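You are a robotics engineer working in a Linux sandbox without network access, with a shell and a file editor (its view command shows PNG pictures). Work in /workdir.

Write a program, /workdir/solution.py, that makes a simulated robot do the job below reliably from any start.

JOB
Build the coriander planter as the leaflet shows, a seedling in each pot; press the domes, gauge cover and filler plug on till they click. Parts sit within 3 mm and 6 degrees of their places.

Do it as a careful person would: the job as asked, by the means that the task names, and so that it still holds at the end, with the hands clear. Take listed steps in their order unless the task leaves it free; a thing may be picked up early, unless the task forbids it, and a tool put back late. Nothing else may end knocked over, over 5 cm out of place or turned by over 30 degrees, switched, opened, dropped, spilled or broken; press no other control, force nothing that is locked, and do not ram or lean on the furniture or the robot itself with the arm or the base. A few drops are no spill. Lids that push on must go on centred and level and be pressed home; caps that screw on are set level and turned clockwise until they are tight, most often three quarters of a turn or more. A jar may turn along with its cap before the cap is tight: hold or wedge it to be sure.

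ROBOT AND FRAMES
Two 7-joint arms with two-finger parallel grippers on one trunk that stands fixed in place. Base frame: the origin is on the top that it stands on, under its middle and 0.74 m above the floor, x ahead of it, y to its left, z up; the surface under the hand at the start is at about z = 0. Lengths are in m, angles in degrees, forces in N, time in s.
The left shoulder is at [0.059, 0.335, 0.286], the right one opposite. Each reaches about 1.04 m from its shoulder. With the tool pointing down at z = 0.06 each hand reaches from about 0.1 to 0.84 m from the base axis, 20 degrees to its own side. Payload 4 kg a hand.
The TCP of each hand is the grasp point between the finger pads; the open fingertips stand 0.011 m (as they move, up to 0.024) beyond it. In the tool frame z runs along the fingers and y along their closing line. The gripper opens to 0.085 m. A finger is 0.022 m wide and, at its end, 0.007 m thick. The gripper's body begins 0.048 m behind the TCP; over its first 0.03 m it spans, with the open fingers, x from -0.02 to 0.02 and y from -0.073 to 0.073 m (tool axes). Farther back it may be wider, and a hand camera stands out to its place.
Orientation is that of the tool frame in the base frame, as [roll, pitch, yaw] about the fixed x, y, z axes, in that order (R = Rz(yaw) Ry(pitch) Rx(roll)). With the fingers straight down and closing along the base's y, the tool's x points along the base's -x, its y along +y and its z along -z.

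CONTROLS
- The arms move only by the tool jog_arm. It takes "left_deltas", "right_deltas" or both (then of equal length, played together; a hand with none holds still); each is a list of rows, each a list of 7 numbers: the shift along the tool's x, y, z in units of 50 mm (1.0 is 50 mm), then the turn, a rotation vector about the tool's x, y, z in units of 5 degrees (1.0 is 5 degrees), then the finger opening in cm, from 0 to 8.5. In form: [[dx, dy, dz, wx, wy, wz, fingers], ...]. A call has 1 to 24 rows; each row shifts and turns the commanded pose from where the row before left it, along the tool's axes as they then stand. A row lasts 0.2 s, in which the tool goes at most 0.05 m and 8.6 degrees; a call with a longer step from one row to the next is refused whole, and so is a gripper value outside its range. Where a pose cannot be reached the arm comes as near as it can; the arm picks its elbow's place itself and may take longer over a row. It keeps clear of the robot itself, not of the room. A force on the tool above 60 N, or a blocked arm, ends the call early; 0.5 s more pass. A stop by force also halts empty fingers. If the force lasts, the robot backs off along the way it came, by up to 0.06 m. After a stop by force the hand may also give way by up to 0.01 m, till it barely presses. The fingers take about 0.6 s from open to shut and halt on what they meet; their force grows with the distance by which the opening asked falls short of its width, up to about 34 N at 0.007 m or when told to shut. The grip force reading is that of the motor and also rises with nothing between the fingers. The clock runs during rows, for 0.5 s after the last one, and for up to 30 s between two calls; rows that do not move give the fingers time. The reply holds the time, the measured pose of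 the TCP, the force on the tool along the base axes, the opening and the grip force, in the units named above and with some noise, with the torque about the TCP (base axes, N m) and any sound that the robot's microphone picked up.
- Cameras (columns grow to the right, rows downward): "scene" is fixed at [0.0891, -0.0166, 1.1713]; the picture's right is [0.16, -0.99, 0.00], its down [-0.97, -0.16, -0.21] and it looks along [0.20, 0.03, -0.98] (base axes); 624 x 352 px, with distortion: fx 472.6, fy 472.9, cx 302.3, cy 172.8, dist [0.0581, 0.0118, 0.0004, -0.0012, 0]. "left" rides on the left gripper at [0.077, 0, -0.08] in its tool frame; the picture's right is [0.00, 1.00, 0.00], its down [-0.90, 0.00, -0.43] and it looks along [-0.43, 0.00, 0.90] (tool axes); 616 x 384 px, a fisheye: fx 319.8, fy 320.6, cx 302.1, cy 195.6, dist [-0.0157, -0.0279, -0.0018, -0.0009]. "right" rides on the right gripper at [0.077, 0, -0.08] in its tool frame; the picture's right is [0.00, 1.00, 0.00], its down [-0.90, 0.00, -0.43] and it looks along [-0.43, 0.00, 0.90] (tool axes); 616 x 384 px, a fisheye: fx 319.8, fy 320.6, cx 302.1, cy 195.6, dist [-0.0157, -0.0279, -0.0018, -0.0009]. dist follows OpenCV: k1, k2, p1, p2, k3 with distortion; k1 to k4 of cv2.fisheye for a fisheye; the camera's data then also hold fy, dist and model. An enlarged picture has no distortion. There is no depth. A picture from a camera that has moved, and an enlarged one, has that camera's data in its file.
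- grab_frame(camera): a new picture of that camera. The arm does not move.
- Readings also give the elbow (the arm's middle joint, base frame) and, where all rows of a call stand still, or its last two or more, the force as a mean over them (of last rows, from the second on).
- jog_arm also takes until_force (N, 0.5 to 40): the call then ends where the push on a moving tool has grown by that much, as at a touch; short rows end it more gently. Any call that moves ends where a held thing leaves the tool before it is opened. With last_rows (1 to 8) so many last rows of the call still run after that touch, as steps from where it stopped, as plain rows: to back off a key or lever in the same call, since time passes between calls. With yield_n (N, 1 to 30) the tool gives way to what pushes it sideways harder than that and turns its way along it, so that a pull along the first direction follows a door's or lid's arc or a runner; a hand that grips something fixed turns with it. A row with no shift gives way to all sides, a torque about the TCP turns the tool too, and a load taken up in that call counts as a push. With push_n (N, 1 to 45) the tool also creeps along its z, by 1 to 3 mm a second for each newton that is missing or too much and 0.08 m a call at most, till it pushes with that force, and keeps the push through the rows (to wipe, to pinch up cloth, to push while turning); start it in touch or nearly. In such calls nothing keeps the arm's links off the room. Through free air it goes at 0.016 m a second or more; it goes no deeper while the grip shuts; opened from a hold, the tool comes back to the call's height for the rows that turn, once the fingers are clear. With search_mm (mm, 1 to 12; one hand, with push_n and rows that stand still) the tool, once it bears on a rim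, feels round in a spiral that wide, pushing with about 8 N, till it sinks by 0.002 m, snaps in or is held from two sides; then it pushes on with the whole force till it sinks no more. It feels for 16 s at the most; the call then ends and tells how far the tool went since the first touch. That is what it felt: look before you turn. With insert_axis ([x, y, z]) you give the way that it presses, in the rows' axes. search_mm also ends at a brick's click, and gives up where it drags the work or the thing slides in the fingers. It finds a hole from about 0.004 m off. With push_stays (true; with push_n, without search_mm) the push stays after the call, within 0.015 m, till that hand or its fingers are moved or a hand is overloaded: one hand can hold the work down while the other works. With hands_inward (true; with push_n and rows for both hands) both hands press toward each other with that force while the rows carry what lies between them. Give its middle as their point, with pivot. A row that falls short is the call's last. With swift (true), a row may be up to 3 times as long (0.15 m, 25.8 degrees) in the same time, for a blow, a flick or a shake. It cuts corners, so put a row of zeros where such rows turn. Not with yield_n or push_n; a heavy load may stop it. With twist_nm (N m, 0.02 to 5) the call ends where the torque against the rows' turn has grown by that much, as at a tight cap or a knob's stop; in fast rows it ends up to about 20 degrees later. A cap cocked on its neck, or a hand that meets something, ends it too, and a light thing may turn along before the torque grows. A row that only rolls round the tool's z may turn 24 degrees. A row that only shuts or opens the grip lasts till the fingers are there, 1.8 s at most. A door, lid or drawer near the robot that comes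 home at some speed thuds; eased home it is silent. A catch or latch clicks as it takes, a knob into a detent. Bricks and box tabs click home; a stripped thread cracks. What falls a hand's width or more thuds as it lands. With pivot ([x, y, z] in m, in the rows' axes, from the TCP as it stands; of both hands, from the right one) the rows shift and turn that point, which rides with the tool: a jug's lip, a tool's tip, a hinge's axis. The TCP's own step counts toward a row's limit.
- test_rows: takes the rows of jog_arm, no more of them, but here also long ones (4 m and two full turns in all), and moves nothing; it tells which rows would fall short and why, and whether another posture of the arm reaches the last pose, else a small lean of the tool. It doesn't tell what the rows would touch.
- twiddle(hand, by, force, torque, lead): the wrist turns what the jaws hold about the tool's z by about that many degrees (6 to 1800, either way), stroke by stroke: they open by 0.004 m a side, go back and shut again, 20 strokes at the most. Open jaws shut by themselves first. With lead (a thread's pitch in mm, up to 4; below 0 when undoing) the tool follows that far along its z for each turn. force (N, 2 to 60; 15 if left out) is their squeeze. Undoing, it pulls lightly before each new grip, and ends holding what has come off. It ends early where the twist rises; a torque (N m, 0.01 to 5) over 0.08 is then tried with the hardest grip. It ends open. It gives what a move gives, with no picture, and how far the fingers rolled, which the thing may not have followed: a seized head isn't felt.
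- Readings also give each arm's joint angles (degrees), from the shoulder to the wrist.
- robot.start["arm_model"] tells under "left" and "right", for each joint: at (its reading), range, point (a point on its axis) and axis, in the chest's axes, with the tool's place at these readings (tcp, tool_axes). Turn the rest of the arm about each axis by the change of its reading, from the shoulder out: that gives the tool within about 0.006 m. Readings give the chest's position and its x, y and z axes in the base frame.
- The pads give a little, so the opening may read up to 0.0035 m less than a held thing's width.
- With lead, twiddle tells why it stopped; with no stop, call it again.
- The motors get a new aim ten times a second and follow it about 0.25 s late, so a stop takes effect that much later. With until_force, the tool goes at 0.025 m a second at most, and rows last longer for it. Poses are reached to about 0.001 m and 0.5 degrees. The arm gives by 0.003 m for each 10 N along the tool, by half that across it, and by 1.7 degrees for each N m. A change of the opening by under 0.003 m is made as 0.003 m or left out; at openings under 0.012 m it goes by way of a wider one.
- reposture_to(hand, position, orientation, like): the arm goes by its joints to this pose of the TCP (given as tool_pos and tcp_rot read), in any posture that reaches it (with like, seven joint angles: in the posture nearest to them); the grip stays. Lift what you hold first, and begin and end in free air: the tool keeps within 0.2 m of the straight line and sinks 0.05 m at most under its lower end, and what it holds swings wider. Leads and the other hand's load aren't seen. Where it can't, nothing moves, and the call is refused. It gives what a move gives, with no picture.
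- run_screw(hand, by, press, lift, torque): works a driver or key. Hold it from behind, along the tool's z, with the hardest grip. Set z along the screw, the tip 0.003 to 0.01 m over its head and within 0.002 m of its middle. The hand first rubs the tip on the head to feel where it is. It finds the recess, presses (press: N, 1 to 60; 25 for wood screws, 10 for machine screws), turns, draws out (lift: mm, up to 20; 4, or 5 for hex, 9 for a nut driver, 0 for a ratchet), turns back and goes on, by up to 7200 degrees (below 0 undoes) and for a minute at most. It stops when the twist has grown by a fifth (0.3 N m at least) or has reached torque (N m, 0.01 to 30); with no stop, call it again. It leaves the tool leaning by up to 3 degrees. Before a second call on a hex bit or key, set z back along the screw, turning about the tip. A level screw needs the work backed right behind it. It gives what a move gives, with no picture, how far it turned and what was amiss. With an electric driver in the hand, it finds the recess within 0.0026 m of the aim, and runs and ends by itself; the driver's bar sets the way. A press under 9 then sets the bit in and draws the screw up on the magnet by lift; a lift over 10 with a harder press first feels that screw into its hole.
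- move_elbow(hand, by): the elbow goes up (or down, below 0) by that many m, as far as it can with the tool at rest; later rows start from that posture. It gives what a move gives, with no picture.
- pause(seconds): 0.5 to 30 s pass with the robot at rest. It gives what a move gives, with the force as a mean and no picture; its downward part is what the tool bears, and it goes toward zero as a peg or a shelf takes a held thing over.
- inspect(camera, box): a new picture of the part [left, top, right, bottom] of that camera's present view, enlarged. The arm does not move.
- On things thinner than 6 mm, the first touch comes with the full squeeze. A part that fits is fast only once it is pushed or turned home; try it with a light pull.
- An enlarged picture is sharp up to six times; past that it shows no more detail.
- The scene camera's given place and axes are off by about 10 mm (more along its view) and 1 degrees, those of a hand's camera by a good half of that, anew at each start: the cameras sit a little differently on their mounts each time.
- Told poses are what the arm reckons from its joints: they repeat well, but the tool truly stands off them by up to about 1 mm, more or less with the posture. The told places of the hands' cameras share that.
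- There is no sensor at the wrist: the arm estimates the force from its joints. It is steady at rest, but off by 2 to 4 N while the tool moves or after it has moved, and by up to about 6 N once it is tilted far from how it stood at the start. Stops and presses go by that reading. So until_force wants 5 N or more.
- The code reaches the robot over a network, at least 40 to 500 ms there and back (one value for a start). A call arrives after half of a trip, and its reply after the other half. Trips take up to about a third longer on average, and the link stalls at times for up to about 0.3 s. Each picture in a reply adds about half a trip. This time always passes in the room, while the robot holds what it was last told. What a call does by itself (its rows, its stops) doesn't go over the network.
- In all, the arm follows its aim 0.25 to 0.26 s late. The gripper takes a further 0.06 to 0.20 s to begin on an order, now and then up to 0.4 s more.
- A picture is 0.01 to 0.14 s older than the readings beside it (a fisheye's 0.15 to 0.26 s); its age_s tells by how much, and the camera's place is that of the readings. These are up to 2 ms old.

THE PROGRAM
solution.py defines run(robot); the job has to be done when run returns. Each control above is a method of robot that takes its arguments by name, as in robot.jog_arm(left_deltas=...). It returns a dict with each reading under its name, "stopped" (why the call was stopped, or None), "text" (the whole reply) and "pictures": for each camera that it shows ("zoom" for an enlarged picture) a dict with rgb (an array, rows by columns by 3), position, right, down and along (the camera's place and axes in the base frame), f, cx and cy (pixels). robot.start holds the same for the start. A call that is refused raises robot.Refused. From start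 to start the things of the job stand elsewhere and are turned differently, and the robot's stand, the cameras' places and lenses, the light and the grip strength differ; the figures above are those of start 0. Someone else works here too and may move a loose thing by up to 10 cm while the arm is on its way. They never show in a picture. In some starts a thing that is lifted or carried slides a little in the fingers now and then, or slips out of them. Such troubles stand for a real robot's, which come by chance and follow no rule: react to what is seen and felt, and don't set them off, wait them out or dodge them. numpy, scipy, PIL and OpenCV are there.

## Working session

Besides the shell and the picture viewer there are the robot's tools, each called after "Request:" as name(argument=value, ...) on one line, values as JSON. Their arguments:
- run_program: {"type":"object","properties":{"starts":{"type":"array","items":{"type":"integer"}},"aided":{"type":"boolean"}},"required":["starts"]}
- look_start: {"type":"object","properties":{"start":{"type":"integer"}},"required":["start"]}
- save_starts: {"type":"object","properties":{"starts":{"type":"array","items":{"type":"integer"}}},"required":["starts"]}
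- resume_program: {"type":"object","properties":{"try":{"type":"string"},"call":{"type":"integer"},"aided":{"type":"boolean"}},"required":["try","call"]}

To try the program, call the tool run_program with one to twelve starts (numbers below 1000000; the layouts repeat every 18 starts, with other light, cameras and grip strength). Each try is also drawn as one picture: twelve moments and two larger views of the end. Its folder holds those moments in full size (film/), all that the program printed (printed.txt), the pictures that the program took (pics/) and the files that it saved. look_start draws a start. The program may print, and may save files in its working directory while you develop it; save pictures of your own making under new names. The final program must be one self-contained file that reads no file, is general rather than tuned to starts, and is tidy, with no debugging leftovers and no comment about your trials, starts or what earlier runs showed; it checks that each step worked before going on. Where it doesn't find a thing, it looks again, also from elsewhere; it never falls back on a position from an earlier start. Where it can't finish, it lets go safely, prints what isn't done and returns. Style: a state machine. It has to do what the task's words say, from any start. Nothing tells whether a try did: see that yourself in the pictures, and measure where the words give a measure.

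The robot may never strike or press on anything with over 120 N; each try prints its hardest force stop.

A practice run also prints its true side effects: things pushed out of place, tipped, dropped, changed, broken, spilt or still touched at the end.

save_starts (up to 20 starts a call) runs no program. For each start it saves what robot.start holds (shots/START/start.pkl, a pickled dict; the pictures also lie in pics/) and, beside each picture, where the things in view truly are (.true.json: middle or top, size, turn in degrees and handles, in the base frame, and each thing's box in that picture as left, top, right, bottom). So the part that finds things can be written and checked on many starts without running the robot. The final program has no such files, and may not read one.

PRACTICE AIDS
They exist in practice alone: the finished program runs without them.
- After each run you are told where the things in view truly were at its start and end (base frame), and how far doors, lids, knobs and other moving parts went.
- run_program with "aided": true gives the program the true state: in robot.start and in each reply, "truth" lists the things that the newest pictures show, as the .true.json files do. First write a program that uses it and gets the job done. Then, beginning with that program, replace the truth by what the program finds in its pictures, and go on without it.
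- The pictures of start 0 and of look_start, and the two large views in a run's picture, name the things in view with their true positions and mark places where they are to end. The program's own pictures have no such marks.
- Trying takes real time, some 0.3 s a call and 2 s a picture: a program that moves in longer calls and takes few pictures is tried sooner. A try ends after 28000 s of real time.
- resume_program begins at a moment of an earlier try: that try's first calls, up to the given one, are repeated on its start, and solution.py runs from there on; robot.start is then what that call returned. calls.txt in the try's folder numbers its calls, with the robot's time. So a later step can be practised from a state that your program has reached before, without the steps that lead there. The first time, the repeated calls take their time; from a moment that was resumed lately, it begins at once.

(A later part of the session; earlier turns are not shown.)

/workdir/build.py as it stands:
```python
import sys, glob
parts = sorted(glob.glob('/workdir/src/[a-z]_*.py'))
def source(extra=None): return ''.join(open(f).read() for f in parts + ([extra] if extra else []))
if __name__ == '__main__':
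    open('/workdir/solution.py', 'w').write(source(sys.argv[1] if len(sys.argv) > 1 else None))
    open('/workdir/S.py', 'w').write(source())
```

```bash
cd /workdir && cat src/f_arm.py src/g_grasp.py
```

```text
# ---------------------------------------------------------------- moving an arm

OPEN = 0.085
JOINT_MARGIN = 10
TRANSIT_ROOM = 0.025


def swing(a, b, way=0):
    """Poses on a straight line from a to b that turn about the vertical the short way, or else the long way."""
    D = b.R @ a.R.T
    twist = np.degrees(np.arctan2(D[1, 0] - D[0, 1], D[0, 0] + D[1, 1]))
    twist -= 360 * np.sign(twist) * way
    w = to_rotvec(a.R.T @ turn(UP, -twist) @ b.R)
    n = int(max(1, np.ceil(np.linalg.norm(b.p - a.p) / 0.045), np.ceil(np.hypot(twist, np.degrees(np.linalg.norm(w))) / 7.5)))
    return [Pose(a.p + (b.p - a.p) * t, turn(UP, twist * t) @ a.R @ from_rotvec(w * t)) for t in np.arange(1, n + 1) / n]


def raised(pose, height):
    return pose.shifted(UP * max(0.0, height - pose.p[2]))


def stacked(poses):
    return np.array([pose.p for pose in poses]), np.array([pose.R for pose in poses])


@dataclass
class Route:
    """A way through free air: tool poses to jog along, then postures to go through, then poses again."""
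    leave: list
    postures: list
    arrive: list


class Arm:
    def __init__(self, robot, hand, scene):
        self.robot, self.hand, self.scene = robot, hand, scene
        self.chain = Chain(robot.start, hand)
        self.side = np.sign(self.chain.shoulder[1])
        self.other = None
        self.load = self.hold = None
        self.opening = OPEN
        self.read(robot.start)
        self.lens = robot.start["pictures"][hand]
        self.mount = self.pose.inverse() @ camera_pose(self.lens)
        self.correction = np.zeros(6)
        foot = self.chain.shoulder * (1, 1, 0)
        self.column = [rod(foot, foot + 0.22 * UP, 0.047), rod(foot + 0.2 * UP, foot + 0.34 * UP, 0.066)]

    def read(self, reply):
        self.reply = reply
        self.q = np.array(reply[self.hand + "_joint angles"])
        self.pose = Pose(np.array(reply[self.hand + "_tool_pos"]),
                         Rotation.from_euler("xyz", reply[self.hand + "_tcp_rot"], degrees=True).as_matrix())
        self.gap = reply[self.hand + "_finger_gap"]
        self.force = np.array(reply[self.hand + "_contact_force"])

    # What the arm takes up.

    def link_balls(self, q):
        points = self.chain.forward(q)[3]
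        t = np.linspace(0, 1, 8)[:, None]
        line = [points[..., i, None, :] * (1 - t) + points[..., j, None, :] * t for i, j in ((1, 3), (3, 5), (5, 6))]
        centres = np.concatenate([line[0][..., 2:, :], line[1], line[2][..., 1:5, :]], -2)
        return np.concatenate([centres, np.full(centres.shape[:-1] + (1,), 0.055)], -1)

    def tool_balls(self, opening=None):
        balls = hand_balls(self.gap if opening is None or self.load else opening)
        return np.vstack([balls, carried(self.load.kind.balls, self.load.pose.p, self.load.pose.R)]) if self.load else balls

    def links(self):
        points = self.chain.forward(self.q)[3]
        return self.column + [rod(points[i], points[j], 0.055).grown(0.002) for i, j in ((1, 3), (3, 5), (5, 6))]

    def body(self):
        return self.links() + [solid.moved(self.pose) for solid in (peg(0, 0, (-150, 25), 75), peg(60, 0, (-180, -70), 50))]

    def obstacles(self, without=()):
        return self.scene.solids(without) + self.other.body()

    def room(self, q, balls, solids):
        """Least room round the hand and the links, in each of the postures."""
        p, R = self.chain.forward(q)[:2]
        return np.minimum(clearance(solids + self.column, carried(balls, p, R)), clearance(solids, self.link_balls(q)))

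    # Planning.

    def effort(self, p, R):
        """How awkward each of the poses is to take from the present posture; infinite where out of reach."""
        q = self.chain.postures(p, R, np.arange(-60, 61, 20.0))
        margin, travel = self.chain.margin(q), np.abs(q - self.q)
        elbow = self.chain.forward(np.nan_to_num(q))[3][..., 3, 2]
        cost = (travel.max(-1) + travel.sum(-1) / 4) / 200 + np.maximum(30 - margin, 0) / 15 + np.maximum(0.55 - elbow, 0) * 5
        cost += np.maximum(20 - np.abs(q[..., 5]), 0) / 20
        return np.where(margin > JOINT_MARGIN - 3, cost, np.inf).min(-1)

    def reaches_down(self, points):
        """Whether the hand can work at each of the points with its fingers straight down."""
        points = np.reshape(points, (-1, 3))
        R = np.broadcast_to(tool_down(180), (len(points), 3, 3))
        return np.all([self.chain.margin(self.chain.postures(points + UP * up, R, np.zeros(1))).max(-1) > JOINT_MARGIN + 1
                       for up in (0, 0.03, 0.1)], 0)

    def traces(self, q, poses):
        """The postures along the poses, or None where the arm would come near a limit or drop its elbow."""
        path, good = self.chain.follow(q, poses)
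        least = min(JOINT_MARGIN, self.chain.margin(q) - 0.5)
        fine = good and self.chain.margin(path).min() > least and self.chain.margin(path[-1]) > JOINT_MARGIN
        return path if fine else None

    def can_go_on(self, q, stops, solids):
        """Whether the arm can follow straight lines through the stops with its links clear."""
        poses = [pose for a, b in zip(stops, stops[1:]) for pose in between(a, b, 0.03, 6)]
        path = self.traces(q, poses or stops)
        return path is not None and clearance(solids, self.link_balls(path)).min() > 0.01

    def elbow_droop(self, q):
        """How far the elbow is swivelled from its highest place, in degrees."""
        shoulder, elbow, wrist = self.chain.forward(q)[3][[1, 3, 5]]
        line = unit(wrist - shoulder)
        return angle_between(np.cross(line, elbow - shoulder), np.cross(line, UP))

    def route(self, stops, opening=None, by_joints=False):
        """A clear way to the first of the stops, from where the others can be reached; None if there is none."""
        solids, balls, goal = self.obstacles(), self.tool_balls(opening), stops[0]
        end = clearance(solids + self.column, carried(balls, goal.p, goal.R))
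        needed = min(TRANSIT_ROOM, end - 0.002, self.room(self.q, balls, solids) - 0.002)
        find = self.joint_route if by_joints else self.jog_route
        return find(stops, solids, lambda path: self.room(path, balls, solids).min() > needed)

    def jog_route(self, stops, solids, is_clear):
        goal = stops[0]
        for height, detour in ((0, False), (0.22, False), (0.32, False), (0.32, True)):
            a, b = raised(self.pose, height), raised(goal, height)
            for way in (0, 1):
                across = swing(a, b, way)
                if detour:
                    half = across[len(across) // 2]
                    via = Pose(np.array([0.38, np.clip(half.p[1], -0.3, 0.3), height]), half.R)
                    across = swing(a, via) + swing(via, b)
                poses = (swing(self.pose, a) if a.p[2] > self.pose.p[2] else []) + across + (swing(b, goal) if b.p[2] > goal.p[2] else [])
                path = self.traces(self.q, poses)
                if path is not None and self.elbow_droop(path[-1]) < 40 and is_clear(path) and self.can_go_on(path[-1], stops, solids):
                    return Route(poses, [], [])
        return None

    def joint_route(self, stops, solids, is_clear):
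        goal = stops[0]
        for height in (0.25, 0.36):
            leave, top = swing(self.pose, raised(self.pose, height)), raised(goal, height)
            out = self.chain.follow(self.q, leave)[0]
            q = self.chain.postures(top.p[None], top.R[None])[0]
            q, miss = self.chain.settle(q[self.chain.margin(q) > JOINT_MARGIN], top.p, top.R, 6)
            q = q[miss < 0.001]
            cost = np.abs(q - out[-1]).max(-1) / 4 + [self.elbow_droop(one) for one in q] - np.minimum(self.chain.margin(q), 30)
            for end in q[np.argsort(cost)[:6]]:
                arrive = swing(top, goal)
                down = self.traces(end, arrive)
                line = np.linspace(out[-1], end, int(np.abs(end - out[-1]).max() / 5) + 2)
                if down is not None and is_clear(np.vstack([out, line, down])) and self.can_go_on(down[-1], stops, solids):
                    return Route(leave, self.legs(line), arrive)
        return None

    def legs(self, line):
        """The fewest postures that cut a line of postures into legs that the robot will take."""
        p = self.chain.forward(line)[0]
        for count in range(1, 6):
            cuts = np.linspace(0, len(line) - 1, count + 1).astype(int)
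            if all(p[i:j + 1, 2].min() > min(p[i, 2], p[j, 2]) - 0.03
                   and np.linalg.norm(p[i:j + 1] - np.linspace(p[i], p[j], j + 1 - i), axis=1).max() < 0.15 for i, j in zip(cuts, cuts[1:])):
                break
        return list(line[cuts[1:]])

    def first_reachable(self, options, opening=None, tries=10):
        """Of (cost, stops, tag) options the cheapest to which there is a route: (route, stops, tag), or None."""
        if not options:
            return None
        costs = np.array([cost for cost, _, _ in options], float)
        costs[clearance(self.obstacles() + self.column, carried(self.tool_balls(opening), *stacked([o[1][0] for o in options]))) < 0.004] = np.inf
        costs = costs + np.max([self.effort(*stacked([stops[end] for _, stops, _ in options])) for end in (0, -1)], 0)
        order = [i for i in np.argsort(costs) if np.isfinite(costs[i])]
        order = order[:tries // 2] + order[tries // 2::max(1, len(order) // tries)][:tries]
        for _, by_joints, i in sorted((costs[i] + 1.5 * by_joints, by_joints, i) for i in order for by_joints in (False, True)):
            route = self.route(options[i][1], opening, by_joints)
            if route:
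                return (route, *options[i][1:])
        return None

    # Moving.

    def rows(self, poses):
        rows, at = [], self.pose
        for pose in poses:
            step = at.inverse() @ pose
            rows.append([*map(float, step.p / 0.05), *map(float, np.degrees(to_rotvec(step.R)) / 5), round(self.opening * 100, 3)])
            at = pose
        return rows

    def play(self, rows, **options):
        """Plays the rows; True if they ran to their end."""
        for i in range(0, len(rows), 24):
            self.read(self.robot.jog_arm(**{self.hand + "_deltas": rows[i:i + 24]}, **options))
            self.check_load()
            if self.reply["stopped"]:
                return False
        return True

    def check_load(self):
        if self.load and self.gap < self.hold.width - 0.007:
            self.load = None
            raise Setback(f"the {self.hand} hand lost its part")

    def jog(self, poses, **options):
        return self.play(self.rows(poses), **options)

    def still(self, count, **options):
        return self.play([[0, 0, 0, 0, 0, 0, round(self.opening * 100, 3)]] * count, **options)

    def follow(self, poses):
        if poses and not (self.jog(poses + poses[-1:]) and self.is_at(poses[-1])):
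            raise Setback(f"the {self.hand} arm stopped on its way ({self.reply['stopped'] or 'it fell short'})")

    def is_at(self, pose):
        distance, angle = apart(pose, self.pose)
        return distance < 0.005 and angle < 2.3

    def line(self, goal, step=0.03):
        self.follow(between(self.pose, goal, step, 7))

    def feel(self, goal, step, force):
        """Moves to the goal, unless it meets something first; True if it did not."""
        return self.jog(between(self.pose, goal, step, 3), until_force=force)

    def fingers(self, opening):
        self.opening = opening
        self.still(2)

    def would_reach(self, goal):
        """Whether the robot itself finds the straight line to the goal in reach."""
        rows = self.rows(between(self.pose, goal, 0.02, 7))
        return "fall short" not in self.robot.test_rows(**{self.hand + "_deltas": rows})["text"]

    def held(self):
        return Thing(self.load.kind, self.pose @ self.load.pose)

    def travel(self, route, opening=None):
        if opening is not None and not self.load:
            self.opening = opening
        self.follow(route.leave)
        for q in route.postures:
            pose = self.chain.pose(q)
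            angles = Rotation.from_matrix(pose.R).as_euler("xyz", degrees=True)
            try:
                self.read(self.robot.reposture_to(hand=self.hand, position=pose.p.tolist(), orientation=angles.tolist(), like=q.tolist()))
            except self.robot.Refused:
                raise Setback(f"the {self.hand} arm refused a change of posture")
            self.check_load()
            if np.abs(self.q - q).max() > 15:
                raise Setback(f"the {self.hand} arm took another posture than planned")
        self.follow(route.arrive)

    def go_to_any(self, options, opening=None):
        """Travels to the best of the options and returns its stops and tag."""
        best = self.first_reachable(options, opening)
        if best is None:
            raise Setback(f"the {self.hand} arm finds no clear way")
        self.travel(best[0], opening)
        return best[1:]

    def parking(self):
        out = turn(UP, 25 if self.side > 0 else -10)
        spot = self.chain.shoulder * (1, 1, 0) + out @ (0.47, 0, 0.48)
        return [(0, [Pose(spot, out @ turn(EY, -15) @ tool_down(yaw))], None) for yaw in range(60, 301, 30)]

    def park(self):
        """Lifts the hand out of the other arm's way."""
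        if not any(self.is_at(stops[0]) for _, stops, _ in self.parking()):
            self.go_to_any(self.parking())

    # Looking.

    def camera(self):
        return (self.pose @ self.mount).nudged(self.correction)

    def look_at(self, target, distance, leans=(0, 15, 30), without=()):
        """Brings the camera to where it has a free view of the target, leaning as little as it can, and takes a picture."""
        options, solids = [], self.scene.standing(without) + self.other.body() + self.column
        around = target + 0.04 * heading(np.arange(0, 360, 45)) + 0.02 * UP
        for lean, towards in [(lean, towards) for lean in leans for towards in range(0, 360, 60 if lean else 360)]:
            back = turn(UP, towards) @ turn(EY, lean) @ UP
            R, eye = frame_about(-back), target + distance * back
            cost = lean / 25 + 3 * hidden(solids, around, eye).mean()
            tools = [Pose(eye, R @ turn(UP, roll)) @ self.mount.inverse() for roll in range(0, 360, 20)]
            options += [(cost + max(0, angle_between(tool.axis, -UP) - 30) / 30, [tool], None) for tool in tools]
        self.go_to_any(options, OPEN)
        return self.snap()

    def snap(self, points=None):
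        """An enlarged picture round the points, or of the whole middle of the view."""
        height, width = self.lens["rgb"].shape[:2]
        centre, half = np.array([width, height]) / 2, height / 2
        if points is not None:
            q = self.camera().local(points)
            off = np.arctan2(np.hypot(q[:, 0], q[:, 1]), q[:, 2])[:, None]
            uv = unit(q[:, :2]) * off * self.lens["f"] + (self.lens["cx"], self.lens["cy"])
            half = np.clip(np.ptp(uv, axis=0).max() / 2 + 12, 52, half)
            centre = np.clip((uv.min(0) + uv.max(0)) / 2, half, (width - half, height - half))
        reply = self.robot.inspect(camera=self.hand, box=[int(v) for v in (*(centre - half), *(centre + half))])
        blockers = [solid.moved(self.pose).grown(0.002) for solid in finger_solids(self.gap)]
        return View(reply["pictures"]["zoom"], self, blockers + [solid.grown(0.008) for solid in self.links()[:3] + self.other.body()])


# ---------------------------------------------------------------- ways to hold a part

# In mm: the width and the fingertips' height for a hold from above; the width and the pads' height for a slanted one.
GRIPS = {WICK: (12, 21, 12, 24), FLOAT: (15, 82, 15, 85), PLUG: (29.4, 12, 29.4, 20), COVER: (29.3, 24, 29.5, 30),
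         POT: (46.7, 41.2, 56, 37.6), SEEDLING: (35.4, 45, 35.4, 47), DOME: (53, 44, 53, 48)}
SLANTS = (0, 180) + tuple(side * slant for slant in (20, 35, 45, 55, 63, 90, 115, 135) for side in (1, -1))
STEEPEST = 64
PAD = 0.011
REGRASP = 4


@dataclass
class Hold:
    """A tool pose that takes a part, the part's width there, and how far the fingers open for it."""
    tool: Pose
    width: float
    cost: float
    opening: float = OPEN

    def is_from_above(self, part):
        return angle_between(self.tool.axis, -part.pose.axis) < 5


def hold_at(tip, R, width, cost):
    return Hold(Pose(tip - fingertip(width) * R[:, 2], R), width, cost)


def deck_holds(deck):
    """By the handle, or by the web between the middle holes."""
    ways = [((0, 45, 14), 0, 10, 0), ((np.mean(STATIONS[1:3]), 0, 3), 90, 26.5, 2), ((np.mean(STATIONS[2:]), 0, 3), 90, 26.5, 2.5)]
    return [hold_at(deck.pose.apply(np.array(tip) * MM), deck.pose.R @ tool_down(yaw + flip), width * MM, cost)
            for tip, yaw, width, cost in ways for flip in (0, 180)]


def holds(part):
    """Ways to hold a part; the cost tells how far it then still is from being ready for its seat."""
    if not part.kind.round:
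        return deck_holds(part)
    top_width, tip_height, side_width, pad_height = np.array(GRIPS[part.kind]) * MM
    axis = part.pose.axis
    frame = Pose(part.pose.p, turn(UP, heading_of(axis)) @ turn(EY, angle_between(axis, UP)))
    ground = part.pose.apply(part.kind.skin)[:, 2].min() + 0.003 - (part.kind is WICK) * 0.0015
    found = []
    for slant in SLANTS:
        for R in frame.R @ turn(UP, np.arange(0, 360, 15.0)) @ turn(EY, slant) @ tool_down(0):
            tilt, roll = angle_between(R[:, 2], -UP), abs(R[2, 1])
            if tilt > STEEPEST or roll > 0.6:
                continue
            if slant == 0:
                found.append(hold_at(frame.apply(tip_height * UP), R, top_width, 0))
                continue
            tip = frame.apply(pad_height * UP) + PAD * R[:, 2]
            lift = max(0, ground - (tip[2] - PAD * abs(R[2, 0]) - (side_width / 2 + 0.0115) * roll))
            back = unit(R[:, 2] - axis * (R[:, 2] @ axis)) if is_lying(part) else -UP
            lift /= max(-back[2], 0.3)
            if lift < PAD * (abs(R[:, 0] @ back) + abs(R[:, 2] @ back)) - 0.0035:
                cost = REGRASP * (1 if abs(slant) < STEEPEST else 2) + 2 * roll + max(0, max(tilt, abs(slant) % 90) - 50) / 25
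                found.append(hold_at(tip - lift * back, R, side_width, cost))
    return found


def hand_room(tools, width, opening, solids, floor, load=None):
    """For each tool pose, the least room round the hand on its way in and as it shuts; negative where the floor is in the way."""
    p, R = stacked(tools)
    opened = hand_balls(opening)
    balls = np.vstack([hand_balls(width), opened] + [opened - (0, 0, back, 0) for back in (0.012, 0.03, 0.055)])
    balls = carried(balls, p, R)
    return np.where(clearance(floor, balls) > 0.0003, clearance(solids, balls), -1)


def clear_holds(part, solids, floor, least=0.0015):
    """The holds for which there is room, each with the fingers' opening that suits it best."""
    clear, every = [], holds(part)
    for width in {hold.width for hold in every}:
        group = [hold for hold in every if hold.width == width]
        plays = np.array([0.008, 0.005, 0.003])
        rooms = np.array([hand_room([hold.tool for hold in group], width, width + 2 * play, solids, floor) for play in plays])
        margins = np.minimum(rooms, plays[:, None])
        for hold, margin, room in zip(group, margins.T, rooms.T):
            best = margin.argmax()
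            if margin[best] > least:
                crowding = (0.008 - margin[best]) * 200 + max(0, 0.02 - room[best]) * 25
                clear.append(Hold(hold.tool, width, hold.cost + crowding, width + 2 * plays[best]))
    return clear


def backed_off(tool, by):
    return tool.shifted(-by * tool.axis)


def free_spots(scene, reach, arms, count=8):
    """Level spots within the arms' reach with much room round them, rather near a point, each with a cost."""
    low, high = (scene.board.pose.apply((*corner, 0))[:2] for corner in TABLE_TOP)
    spots = grid(np.maximum(low + 0.1, (0.15, -1)), high - 0.1, 0.02, scene.ground).reshape(-1, 3)
    ring = spots[:, None] + 0.05 * heading(np.arange(0, 360, 30))
    spots = spots[(np.ptp(scene.ground(ring), axis=1) < MM) & (spots[:, 2] < 0.014)]
    for arm in arms:
        spots = spots[arm.reaches_down(spots + 0.04 * UP) & (np.linalg.norm(spots - arm.chain.shoulder, axis=1) > 0.4)]
    balls = np.stack([np.c_[spots + UP * height, np.zeros(len(spots))] for height in (0.01, 0.04, 0.08)], 1)
    room = clearance(scene.standing(), balls, 0.09)
    cost = np.where(room > 0.045, (0.09 - room) * 40 + np.linalg.norm(spots - reach, axis=1) * 2, np.inf)
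    chosen = []
    while len(chosen) < count and np.isfinite(cost.min()):
        chosen.append((spots[cost.argmin()], cost.min()))
        cost[np.linalg.norm(spots - chosen[-1][0], axis=1) < 0.06] = np.inf
    return chosen


def set_down_bearing(load):
    """How a held part is best set down: its turn with the tool's yaw at zero, and the height of its middle."""
    kind, tool = load.kind, tool_down(0)
    axis = tool @ load.pose.axis
    pitch, height = LYING[kind]
    for goal, middle in ((UP, kind.height / 2), (turn(UP, heading_of(axis)) @ turn(EY, pitch) @ UP, height), (-UP, kind.height / 2)):
        if angle_between(axis, goal) < STEEPEST + 6:
            break
    return righting(axis, goal) @ tool @ load.pose.R, middle
```

```bash
cd /workdir && cat src/e_vision.py src/e_x_find.py x_debug.py
```

```text
# ---------------------------------------------------------------- seeing

# For each colour: weights of log red, green and blue, scaled so that a clear edge against the surroundings makes a step of 1.
CUES = {"orange": (2.5, -2, -0.5), "red": (1.5, -1.5, 0), "green": (-1.2, 2.4, -1.2), "blue": (0, -2.4, 2.4), "teal": (-2, 1, 1),
        "brown": (2.5, -3, -0.5), "black": (-0.7, -0.7, -0.7), "white": (0.8, 0.8, 0.8), "milky": (1, -2, 7), "grey": (5, -8, 3), "": (0, 0, 0)}


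def camera_pose(picture):
    axes = np.stack([picture["right"], picture["down"], picture["along"]], 1)
    return Pose(np.array(picture["position"], float), Rotation.from_matrix(axes).as_matrix())


def sample(image, uv):
    return cv2.remap(image, np.ascontiguousarray(uv, np.float32), None, cv2.INTER_LINEAR)


class View:
    """An enlarged picture of a hand's camera, with the solids that stood in its way."""

    def __init__(self, picture, arm, blockers):
        self.arm, self.blockers = arm, blockers
        self.told, self.f = camera_pose(picture), picture["f"]
        self.centre = np.array([picture["cx"], picture["cy"]], np.float32)
        self.image = cv2.GaussianBlur(picture["rgb"].astype(np.float32), (0, 0), 0.8) + 10
        self.size = np.array(self.image.shape[1::-1])

    @property
    def camera(self):
        return self.told.nudged(self.arm.correction)

    def pixels(self, local):
        return local[..., :2] * (self.f / np.maximum(local[..., 2:], 0.01)) + self.centre

    def project(self, points):
        return self.pixels(self.camera.local(points))

    def frames(self, points, border=0):
        uv = self.project(points)
        return ((uv > border) & (uv < self.size - 1 - border)).all(-1)

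    def normals(self, points, tangents):
        along = unit(self.project(points + tangents * MM) - self.project(points))
        return np.stack([along[:, 1], -along[:, 0]], 1)

    def free_ground(self, solids, height=0.035, step=8):
        """A mask of where the picture shows the level plane at that height."""
        camera = self.camera
        uv = np.stack(np.meshgrid(*[(np.arange(n // step) + 0.5) * step for n in self.size]), -1)
        rays = np.dstack([(uv - self.centre) / self.f, np.ones(uv.shape[:2])]) @ camera.R.T
        ground = camera.p + rays * ((height - camera.p[2]) / np.minimum(rays[..., 2:], -0.05))
        free = ~hidden(self.blockers + solids, ground.reshape(-1, 3), camera.p).reshape(uv.shape[:2])
        return cv2.resize(np.float32(free), tuple(self.size))

    def cue(self, colour, blur):
        return cv2.GaussianBlur(np.log(self.image) @ np.float32(CUES[colour]), (0, 0), blur)

    def stands_out(self, colour, free, layers, reach):
        """Which points of a grid lie, in any of its layers, within reach of a small patch of the colour."""
        scale = self.f / self.camera.p[2]
        patches = cv2.morphologyEx(self.cue(colour, 0.003 * scale), cv2.MORPH_TOPHAT, np.ones((int(0.08 * scale),) * 2))
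        patches = cv2.dilate(patches * free, np.ones((int(2 * reach * scale),) * 2))
        return np.max([sample(patches, self.project(layer)) for layer in layers], 0) > 0.6

    def slopes(self, colour, blur, free):
        """Where the colour's cue falls off, each edge as a vector no longer than 1; and where the view is free."""
        slope = np.dstack(np.gradient(self.cue(colour, blur))[::-1]) * np.float32(-2.5 * blur)
        slope /= np.sqrt((slope ** 2).sum(-1, keepdims=True) + 0.3)
        return np.dstack([slope * free[..., None], free])


def outline(kind, eye, count):
    """About so many points of the outline that an eye sees, their tangents and their pieces' numbers, in the kind's frame.

    Points with more of the same colour beside them get the number -1."""
    view = frame_about(unit(UP * kind.height / 2 - eye))

    def flat(points):
        seen = (points - eye) @ view
        return 1000 * seen[:, :2] / np.maximum(seen[:, 2:], 0.01)

    loops = []
    for piece in kind.pieces:
        order = cv2.convexHull(np.float32(flat(piece.points)), returnPoints=False)[:, 0]
        loops.append(piece.points[np.append(order, order[0])[::-1 if piece.opening else 1]])
    runs = [np.append(0, np.cumsum(np.linalg.norm(np.diff(loop, axis=0), axis=1))) for loop in loops]
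    spacing = sum(run[-1] for run in runs) / count
    found = []
    for i, (piece, loop, run) in enumerate(zip(kind.pieces, loops, runs)):
        n = int(max(run[-1] / spacing, count / 20, 4))
        at = (np.arange(n) + 0.5) * run[-1] / n
        j = np.searchsorted(run, at) - 1
        tangents = unit(loop[j + 1] - loop[j])
        points = loop[j] + tangents * (at - run[j])[:, None]
        number = np.full(n, i)
        for other, border in zip(kind.pieces, loops):
            if kind.round and other is not piece and other.colour == piece.colour != "":
                beside, border = flat(points + unit(np.cross(tangents, points - eye)) * MM), flat(border)
                a, b = np.diff(border, axis=0), beside[:, None] - border[:-1]
                number[(a[:, 0] * b[..., 1] > a[:, 1] * b[..., 0]).all(1)] = -1
        keep = piece.side * (np.cross(tangents, UP) * (eye - points)).sum(1) >= 0
        found.append((points[keep], tangents[keep], number[keep]))
    points, tangents, pieces = map(np.concatenate, zip(*found))
    keep = ~hidden(kind.opaque, points, eye)
    return points[keep], tangents[keep], pieces[keep]


@dataclass
class Edges:
    """The edges that a view shows near a thing's outline."""
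    view: View
    points: np.ndarray
    normals: np.ndarray
    found: np.ndarray
    offset: np.ndarray
    strength: np.ndarray
    colour: np.ndarray
    pieces: np.ndarray
    scale: float


def find_edges(view, thing, window, solids, count=120):
    """Looks across the thing's outline, this far to both sides, for the clearest edge."""
    eye = view.camera.p
    points, tangents, pieces = outline(thing.kind, thing.pose.local(eye), count)
    placed = thing.pose.apply(points)
    scale = view.f / np.linalg.norm(thing.middle - eye)
    reach = max(window * scale, 3.0)
    keep = view.frames(placed, reach / 2 + 3) & ~hidden(view.blockers + solids, placed + 1.5 * MM * unit(eye - placed), eye)
    if keep.sum() < 8:
        return None
    uv, normals = view.project(placed[keep]), view.normals(placed[keep], tangents[keep] @ thing.pose.R.T)
    step = max(reach / 14, 0.5)
    across = np.arange(-int(reach / step) - 2, int(reach / step) + 3) * step
    lines = uv[:, None] + across[:, None] * normals[:, None]
    aside = normals[:, None, ::-1] * (1, -1) * np.clip(0.0007 * scale, 1.2, 2.5)
    values = np.mean([sample(view.image, np.clip(lines + k * aside, 0, view.size - 1)) for k in range(-2, 3)], 0)
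    drop = (values[:, :-4] - values[:, 4:]) / values.mean(1, keepdims=True)
    cues = np.array([CUES[piece.colour] for piece in thing.kind.pieces] + [CUES[""]])[pieces[keep]]
    signed = (drop * cues[:, None]).sum(-1)
    plain = np.linalg.norm(drop, axis=-1)
    across = across[2:-2]
    merit = plain * (1 + np.tanh(4 * signed) * 0.6) * np.exp(-0.5 * (across / reach) ** 2)
    rows, best = np.arange(len(uv)), np.clip(merit.argmax(1), 1, len(across) - 2)
    a, b, c = (plain[rows, best + k] for k in (-1, 0, 1))
    offset = across[best] + step * np.clip(0.5 * (a - c) / np.minimum(a - 2 * b + c, -1e-6), -1, 1)
    colour = np.where(cues.any(1), signed[rows, best], np.nan)
    return Edges(view, points[keep], normals, uv + offset[:, None] * normals, offset, b, colour, pieces[keep], scale)


@dataclass
class Guess:
    """A thing's pose, with how far it may be off: three shifts (mm) and three turns (degrees) along a frame's axes."""
    thing: Thing
    frame: Pose
    spread: tuple

    def moved(self, step):
        return self.frame.nudged(step) @ self.frame.inverse() @ self.thing.pose


def refine(guesses, views, windows, solids=(), calibrating=None):
    """Moves the guesses onto the edges in the views, through ever narrower windows (mm); may also correct an arm's camera."""
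    spread = np.array([guess.spread for guess in guesses] + [(8, 8, 8, 1, 1, 1)] * bool(calibrating)) * np.repeat([MM, np.pi / 180], 3)
    free, x = np.flatnonzero(spread), np.zeros(spread.shape)
    if calibrating:
        x[-1] = calibrating.correction

    def misses(x):
        poses = [guess.moved(step) for guess, step in zip(guesses, x)]
        cameras = {view: view.told.nudged(x[-1]) for view in views} if calibrating else fixed
        return np.concatenate([((e.view.pixels(cameras[e.view].local(poses[i].apply(e.points))) - e.found) * e.normals).sum(1) for i, e in seen])

    fixed = {view: view.camera for view in views}
    for window in windows:
        seen = [(i, find_edges(view, Thing(guess.thing.kind, guess.moved(x[i])), window * MM, list(solids)))
                for i, guess in enumerate(guesses) for view in views]
        seen = [(i, e) for i, e in seen if e]
        if not seen:
            break
        width = np.concatenate([np.full(len(e.offset), max(window * MM * e.scale / 5, 0.6)) for _, e in seen])
        trust = np.concatenate([np.minimum(e.strength / 0.08, 1) ** 2 for _, e in seen]) / width ** 2 / 8
        miss = misses(x)
        J = np.stack([misses(x + 1e-5 * (np.arange(x.size) == k).reshape(x.shape)) - miss for k in free], 1) / 1e-5
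        prior, change = 1 / spread.flat[free] ** 2, np.zeros(len(free))
        for soft in (4, 2, 1, 1, 1):
            weight = trust / (1 + ((miss + J @ change) / (width * soft)) ** 2) ** 2
            change = -np.linalg.solve((J.T * weight) @ J + np.diag(prior), (J.T * weight) @ miss + prior * x.flat[free])
        x.flat[free] += change
        if calibrating:
            calibrating.correction = x[-1].copy()
    return [Thing(guess.thing.kind, guess.moved(step)) for guess, step in zip(guesses, x)]


def support(thing, views, solids=()):
    """The share of the thing's outline that the views show, colour by colour, and how many views' worth of it lay open."""
    seen = [e for e in (find_edges(view, thing, 3 * MM, list(solids)) for view in views) if e]
    if not seen:
        return 0.0, 0.0
    hits = np.concatenate([(np.abs(e.offset) < max(0.7 * MM * e.scale, 1.2)) * np.clip(e.strength / 0.03 - 0.5, 0, 1)
                           * np.where(np.isnan(e.colour), 1, np.clip(0.25 + e.colour * 4, 0, 1)) for e in seen])
    pieces = np.concatenate([e.pieces for e in seen])
    colours = np.array([piece.colour for piece in thing.kind.pieces])[pieces[pieces >= 0]]
    groups = [hits[pieces >= 0][colours == colour] for colour in set(colours)]
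    weights = [min(len(group), 25 * len(seen)) for group in groups]
    return sum(w * group.mean() for w, group in zip(weights, groups)) / (sum(weights) + 2), len(hits) / 100


def search(kind, views, spots, step, groups, count):
    """For each group of bearings the likeliest poses of a kind over a grid of spots; views come with their masks of free ground."""
    bearings = sum(groups, [])
    colours = np.array([piece.colour for piece in kind.pieces] + [""])
    likely = np.full(spots.shape[:2], not kind.round)
    for view, free in views if kind.round else []:
        layers = [spots + UP * min(kind.height * 0.8, 0.09), spots + UP * 0.015]
        likely |= view.stands_out(colours[colours != ""][-1], free, layers, 0.026 if kind in (COVER, FLOAT) else 0.008)
    likely &= spots[..., 2] >= 0
    cells = np.argwhere(likely)
    tiles = cells // 20 @ (1000, 1)
    total, seen = np.zeros((2, len(cells), len(bearings)), np.float32)
    for view, free in views:
        camera = view.camera
        slopes = {colour: view.slopes(colour, 0.55 * step * view.f / camera.p[2], free) for colour in set(colours) - {""}}
        shown = view.frames(spots[likely], -30)
        for tile in np.unique(tiles[shown]):
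            chosen = np.flatnonzero(shown & (tiles == tile))
            places = spots[tuple(cells[chosen].T)]
            middle, local = places.mean(0), np.float32(camera.local(places))
            outlines = [rough_outline(posed(kind, middle + UP * height, R), camera.p) for R, height in bearings]
            points, tangents, pieces = map(np.concatenate, zip(*outlines))
            owners = np.repeat(np.eye(len(bearings), dtype=np.float32), [len(one[0]) for one in outlines], 0)
            for colour, image in slopes.items():
                own = colours[pieces] == colour
                if own.any():
                    normals = np.float32(view.normals(points[own], tangents[own]))
                    values = sample(image, view.pixels(local[:, None] + np.float32((points[own] - middle) @ camera.R)))
                    total[chosen] += (values[..., 0] * normals[:, 0] + values[..., 1] * normals[:, 1]) @ owners[own]
                    seen[chosen] += values[..., 2] @ owners[own]
    found = []
    scores = np.split(total / (np.maximum(seen, 40) + 10), np.cumsum([len(group) for group in groups]), 1)
    for group, score in zip(groups, scores):
        best = np.zeros(likely.shape, np.float32)
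        best[likely] = score.max(1)
        peaks = np.flatnonzero(((best >= cv2.dilate(best, np.ones((7, 7)))) & (best > 0.2))[likely])
        peaks = peaks[np.argsort(-best[likely][peaks])][:count]
        found += [posed(kind, spots[tuple(cells[i])] + UP * group[k][1], group[k][0]) for i, k in zip(peaks, score[peaks].argmax(1))]
    return found


def grid(low, high, step, ground):
    spots = np.stack(np.meshgrid(*[np.arange(a, b, step) for a, b in zip(low[:2], high[:2])], [0.0], indexing="ij"), -1)[:, :, 0]
    spots[..., 2] = ground(spots)
    return spots


def posed(kind, middle, R):
    return Thing(kind, Pose(middle - R[:, 2] * kind.height / 2, R))


@lru_cache(maxsize=None)
def stock_outline(kind, slope, remove, round_about):
    eye = turn(UP, round_about) @ turn(EY, slope) @ UP * 1.3 ** remove + UP * kind.height / 2
    return outline(kind, eye, 120 if not kind.round else 48 + 16 * (len(kind.pieces) - 1))


def rough_outline(thing, eye):
    """The outline in the base frame, taken from a stock of outlines for similar views."""
    kind, pose = thing.kind, thing.pose
    x, y, z = pose.local(eye) - UP * kind.height / 2
    slope, about = np.degrees(np.arctan2(np.hypot(x, y), z)), np.degrees(np.arctan2(y, x))
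    remove = round(np.log(np.sqrt(x * x + y * y + z * z)) / np.log(1.3))
    if kind.round:
        pose, about = Pose(pose.p, pose.R @ turn(UP, about)), 0
    points, tangents, pieces = stock_outline(kind, round(slope / 6) * 6, remove, round(about / 30) * 30)
    return pose.apply(points), tangents @ pose.R.T, pieces


# ---------------------------------------------------------------- finding things

LIKELY, SURE = 0.41, 0.62


def bearings_of(kind):
    """The ways in which a part may rest: standing, and lying."""
    pitch, height = LYING[kind]
    return [[(np.eye(3), kind.height / 2)] + [(turn(EY, 180), kind.height / 2)] * (kind in FLAT_TOPPED),
            [(turn(UP, a) @ turn(EY, pitch), height) for a in range(0, 180 if kind is WICK else 360, 15)]]


def is_lying(thing):
    return bool(abs(thing.pose.axis[2]) < 0.8)


def resting(thing, ground):
    """The part set down on the ground under it, as a guess."""
    kind, axis = thing.kind, thing.pose.axis
    if not kind.round:
        return Guess(thing, thing.pose, (20, 20, 0.7, 0.2, 0.2, 5))
    if is_lying(thing):
        skin, spread = thing.pose.apply(kind.skin), (20, 20, 3, 0, 8, 30)
        over = (skin[:, 2] - ground(skin)).min() + (kind is not WICK) * MM
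    else:
        thing, spread = posed(kind, thing.middle, np.eye(3) if axis[2] > 0 else turn(EY, 180)), (20, 20, 0.7, 0.3, 0.3, 0)
        over = thing.middle[2] - kind.height / 2 - ground(thing.middle[None])[0]
    thing = Thing(kind, thing.pose.shifted(-UP * over))
    return Guess(thing, Pose(thing.middle, turn(UP, heading_of(axis))), spread)


def fit_resting(thing, views, ground, solids):
    """The part fitted to the views, with the belief that they give."""
    views = [view for view in views if view.frames(thing.middle, -20)]
    solids = near(solids, thing.middle, 0.15)
    for windows in ((8, 5), (3, 2, 1.5)):
        thing, = refine([resting(thing, ground)], views, windows, solids)
    share, amount = support(thing, views, solids)
    usual = thing.pose.axis[2] > (0.8 if thing.kind is PLUG else -0.8)
    return Thing(thing.kind, thing.pose, share * min(1.0, 0.4 + amount) * (1.0 if usual else 0.85))


def variants(guess):
    """The pose, and those that look much like it."""
    flip = turn(UP, 180) if is_lying(guess) else turn(EY, 180)
    others = [flip @ guess.pose.R] * (guess.kind in FLAT_TOPPED) + [np.eye(3)] * (guess.kind is PLUG and is_lying(guess))
    return [guess] + [posed(guess.kind, guess.middle, R) for R in others]


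def near(solids, point, distance):
    return [solid for solid in solids if solid.distance(point[None])[0] < distance]


def overlap(thing, solids):
    """Whether the part would reach well into any of the solids."""
    core = thing.middle + (thing.pose.apply(thing.kind.skin) - thing.middle) * 0.5
    return clearance(solids, np.c_[core, np.zeros(len(core))]) < 0


def in_plain_view(thing, views, solids):
    points = thing.points()
    return any((view.frames(points, 5) & ~hidden(view.blockers + solids, points + 0.02 * unit(view.camera.p - points), view.camera.p)).mean() > 0.85
               for view in views)


def take_stock(scene, views, low, high):
    """Brings the list of loose parts up to date between two corners, from views of that area."""
    doubted = [part for part in scene.loose if part.kind.round and ((part.middle[:2] > low) & (part.middle[:2] < high)).all()
               and in_plain_view(part, views, scene.standing([part]))]
    found = [fit_resting(one, views, scene.ground, scene.solids([part])) for part in doubted for one in variants(part)]
    scene.loose = [part for part in scene.loose if part not in doubted]
    solids, taken = scene.solids(), scene.standing(holders=False)
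    masked = [(view, view.free_ground(taken)) for view in views]
    spots = grid(low, high, 0.005, scene.ground)
    spots[clearance(taken, np.dstack([spots + 0.014 * UP, np.full(spots.shape[:2], 0.005)])[:, :, None]) < 0, 2] = -1
    for kind in LYING:
        if scene.wanted(kind):
            guesses = search(kind, masked, spots, 0.005, bearings_of(kind), min(scene.wanted(kind), len(views)) + 2)
            found += [fit_resting(one, views, scene.ground, solids) for guess in guesses for one in variants(guess)]
    for part in sorted(found, key=lambda part: -part.belief):
        missing = sum(other.kind is part.kind for other in scene.loose) < scene.wanted(part.kind)
        if part.belief > (LIKELY if missing else SURE) and not overlap(part, taken):
            scene.loose.append(part)
            taken = taken + part.solids()


def find_fixture(kind, views, low, high, height, yaws=range(0, 360, 6)):
    """The board, the tank or the deck, roughly, from a search between two corners."""
    masked = [(view, view.free_ground([])) for view in views]
    bearings = [(turn(UP, yaw), kind.height / 2) for yaw in yaws]
    found = search(kind, masked, grid(low, high, 0.01, lambda spots: height), 0.01, [bearings], 1)
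    if not found:
        raise Setback(f"the {kind.name} is not in view")
    return found[0]


def level_guess(thing, spread=20):
    return Guess(thing, thing.pose, (spread, spread, 0.5, 0.1, 0.1, spread / 4))


def right_way_round(thing, views, solids=()):
    """The tank or the deck fitted to the views, with whichever end they bear out."""
    fits = [refine([level_guess(Thing(thing.kind, thing.pose @ Pose(np.zeros(3), turn(UP, yaw))))], views, (20, 12, 7, 4, 2, 1.5), solids)[0]
            for yaw in (0, 180)]
    for fit in fits:
        fit.belief = support(fit, views, solids)[0]
    return max(fits, key=lambda fit: fit.belief)

# ---- debugging hooks
import time, pickle, traceback, sys as _sys
_LOG = open('log.txt', 'w')
_T0 = time.process_time(); _N = [0]; _J = []
def log(*a):
    j = _J[0] if _J else None
    print(f"[{max(x.reply['time_s'] for x in j.arms) if j else 0:6.1f} c{_N[0]} cpu{time.process_time()-_T0:.0f}]", *a, file=_LOG, flush=True)
def mm(v): return np.round(np.asarray(v)*1000, 1).tolist()
def desc(t): return f"{t.kind.name}@{np.round(t.middle*1000).astype(int).tolist()} ax{np.round(t.pose.axis,2).tolist()} b{t.belief:.2f}"
class _Robot:
    def __init__(s, r): s.r = r; s.start = r.start; s.Refused = r.Refused; s.pics = []
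    def __getattr__(s, name):
        def call(**kw):
            _N[0] += 1
            rep = getattr(s.r, name)(**kw)
            opts = {k: v for k, v in kw.items() if not k.endswith('deltas') and k not in ('like','position','orientation','box','camera')}
            h = 'left' if 'left_deltas' in kw else 'right' if 'right_deltas' in kw else kw.get('hand')
            if name == 'inspect': s.pics.append(_N[0])
            extra = [l for l in rep['text'].split('\n') if not l.startswith(('left_', 'right_', 'time_s', 'chest', 'Picture', 'pictures'))] if name != 'inspect' else ''
            if h and h+'_tool_pos' in rep and (opts or rep['stopped'] or extra):
                log('   ', name, opts, mm(rep[h+'_tool_pos']), 'F', rep[h+'_contact_force'], 'gap', rep[h+'_finger_gap'], rep['stopped'] or '', ' '.join(extra)[:300])
            elif name == 'test_rows' and 'fall short' in rep['text']: log('   ', rep['text'][:300])
            return rep
        return call
def overlay(view, things, name, solids=()):
    im = np.clip((view.image[:, :, ::-1]-10)*max(1, 110/view.image.mean()), 0, 255).astype(np.uint8).copy()
    for k, t in enumerate(things):
        P = t.pose.apply(outline(t.kind, t.pose.local(view.camera.p), 100 if t.kind.round else 300)[0])
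        for u, v in view.project(P[~hidden(view.blockers+list(solids), P, view.camera.p)]):
            if abs(u) < 3000 and abs(v) < 3000: cv2.circle(im, (int(u*8), int(v*8)), 7, [(0,0,255),(255,0,255),(0,255,255)][k%3], -1, cv2.LINE_AA, 3)
    cv2.imwrite(f'o{_N[0]:03d}_{name}.jpg', im, [cv2.IMWRITE_JPEG_QUALITY, 88])
def _wrap(cls, name, after=None, before=None):
    f = getattr(cls, name)
    def g(self, *a, **k):
        if before: before(self, *a)
        try: r = f(self, *a, **k)
        except Setback as e:
            if name in [s.name.lower() for s in State]: log('SETBACK', name, e)
            raise
        if after: after(self, r, *a)
        return r
    setattr(cls, name, g)
for _s in State:
    if hasattr(Job, _s.name.lower()): _wrap(Job, _s.name.lower(), before=lambda j, n=_s.name: log(n, j.arm.hand, (desc(j.part) if n in ('APPROACH','GRASP') else '')))
def _dump(j): pickle.dump(dict(board=(j.scene.board.pose.p, j.scene.board.pose.R), fitted=[(s.part.pose.p, s.part.pose.R) if s.part else None for s in j.scene.seats],
    loose=[(t.kind.name, t.pose.p, t.pose.R, t.belief) for t in j.scene.loose], cor={a.hand: a.correction for a in j.arms}, q={a.hand: a.q for a in j.arms}), open(f'scene{_N[0]:03d}.pkl', 'wb'))
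_wrap(Job, 'survey', lambda j, r: (_dump(j), log('\n  '.join(desc(t) for t in [j.scene.board, j.scene.seats[0].part]+sorted(j.scene.loose, key=lambda t: t.kind.name)), [(mm(a.correction[:3]), np.degrees(a.correction[3:]).round(2).tolist()) for a in j.arms])))
_wrap(Job, 'look_round', lambda j, r, *a: overlay(j.view, [t for t in j.scene.loose if j.view.frames(t.middle)], 'look'))
_wrap(Job, 'grasp', lambda j, r: j.arm.load and log('    held', desc(j.part), 'gap', mm(j.arm.gap), 'w', mm(j.arm.hold.width), 'open', mm(j.arm.hold.opening), f'cost {j.arm.hold.cost:.1f} tilt {angle_between(j.arm.pose.axis,-UP):.0f} slant {angle_between(j.arm.load.pose.axis,-UP):.0f}', 'foot', mm(j.arm.load.pose.p), 'ax', j.arm.load.pose.axis.round(3)))
_wrap(Job, 'in_hand', lambda j, r, v, *a: (log('    in hand foot', mm(j.arm.load.pose.p), 'ax', j.arm.load.pose.axis.round(3), f'b{j.arm.load.belief:.2f}'), overlay(v, [j.arm.held()]+([j.seat.host.part] if j.seat and j.seat.host.part else []), 'hand')))
_wrap(Job, 'locate_seat', lambda j, r, *a: log('    seat', mm(j.seat.pose().p), f'yaw {heading_of(j.scene.carrier().pose.R[:,0]):.2f}'))
_wrap(Job, 'let_go', before=lambda j: log('    let go', mm(j.arm.held().pose.p), 'rel seat', mm(j.seat.pose().local(j.arm.held().pose.p))))
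_wrap(Job, 'verify', lambda j, r: (log('    check', mm(j.seat.pose().local(j.checked.pose.p)), f'tilt {angle_between(j.checked.pose.axis,UP):.1f} b{j.checked.belief:.2f}'), _dump(j)))
def run(robot):
    j = Job(_Robot(robot)); _J.append(j)
    try: j.run()
    except Exception: log(traceback.format_exc()); print(traceback.format_exc()[-600:])
    log('END setbacks', j.setbacks)
```

```bash
cd /workdir && python3 build.py x_debug.py && wc -l solution.py
```

```text
1716 solution.py
```

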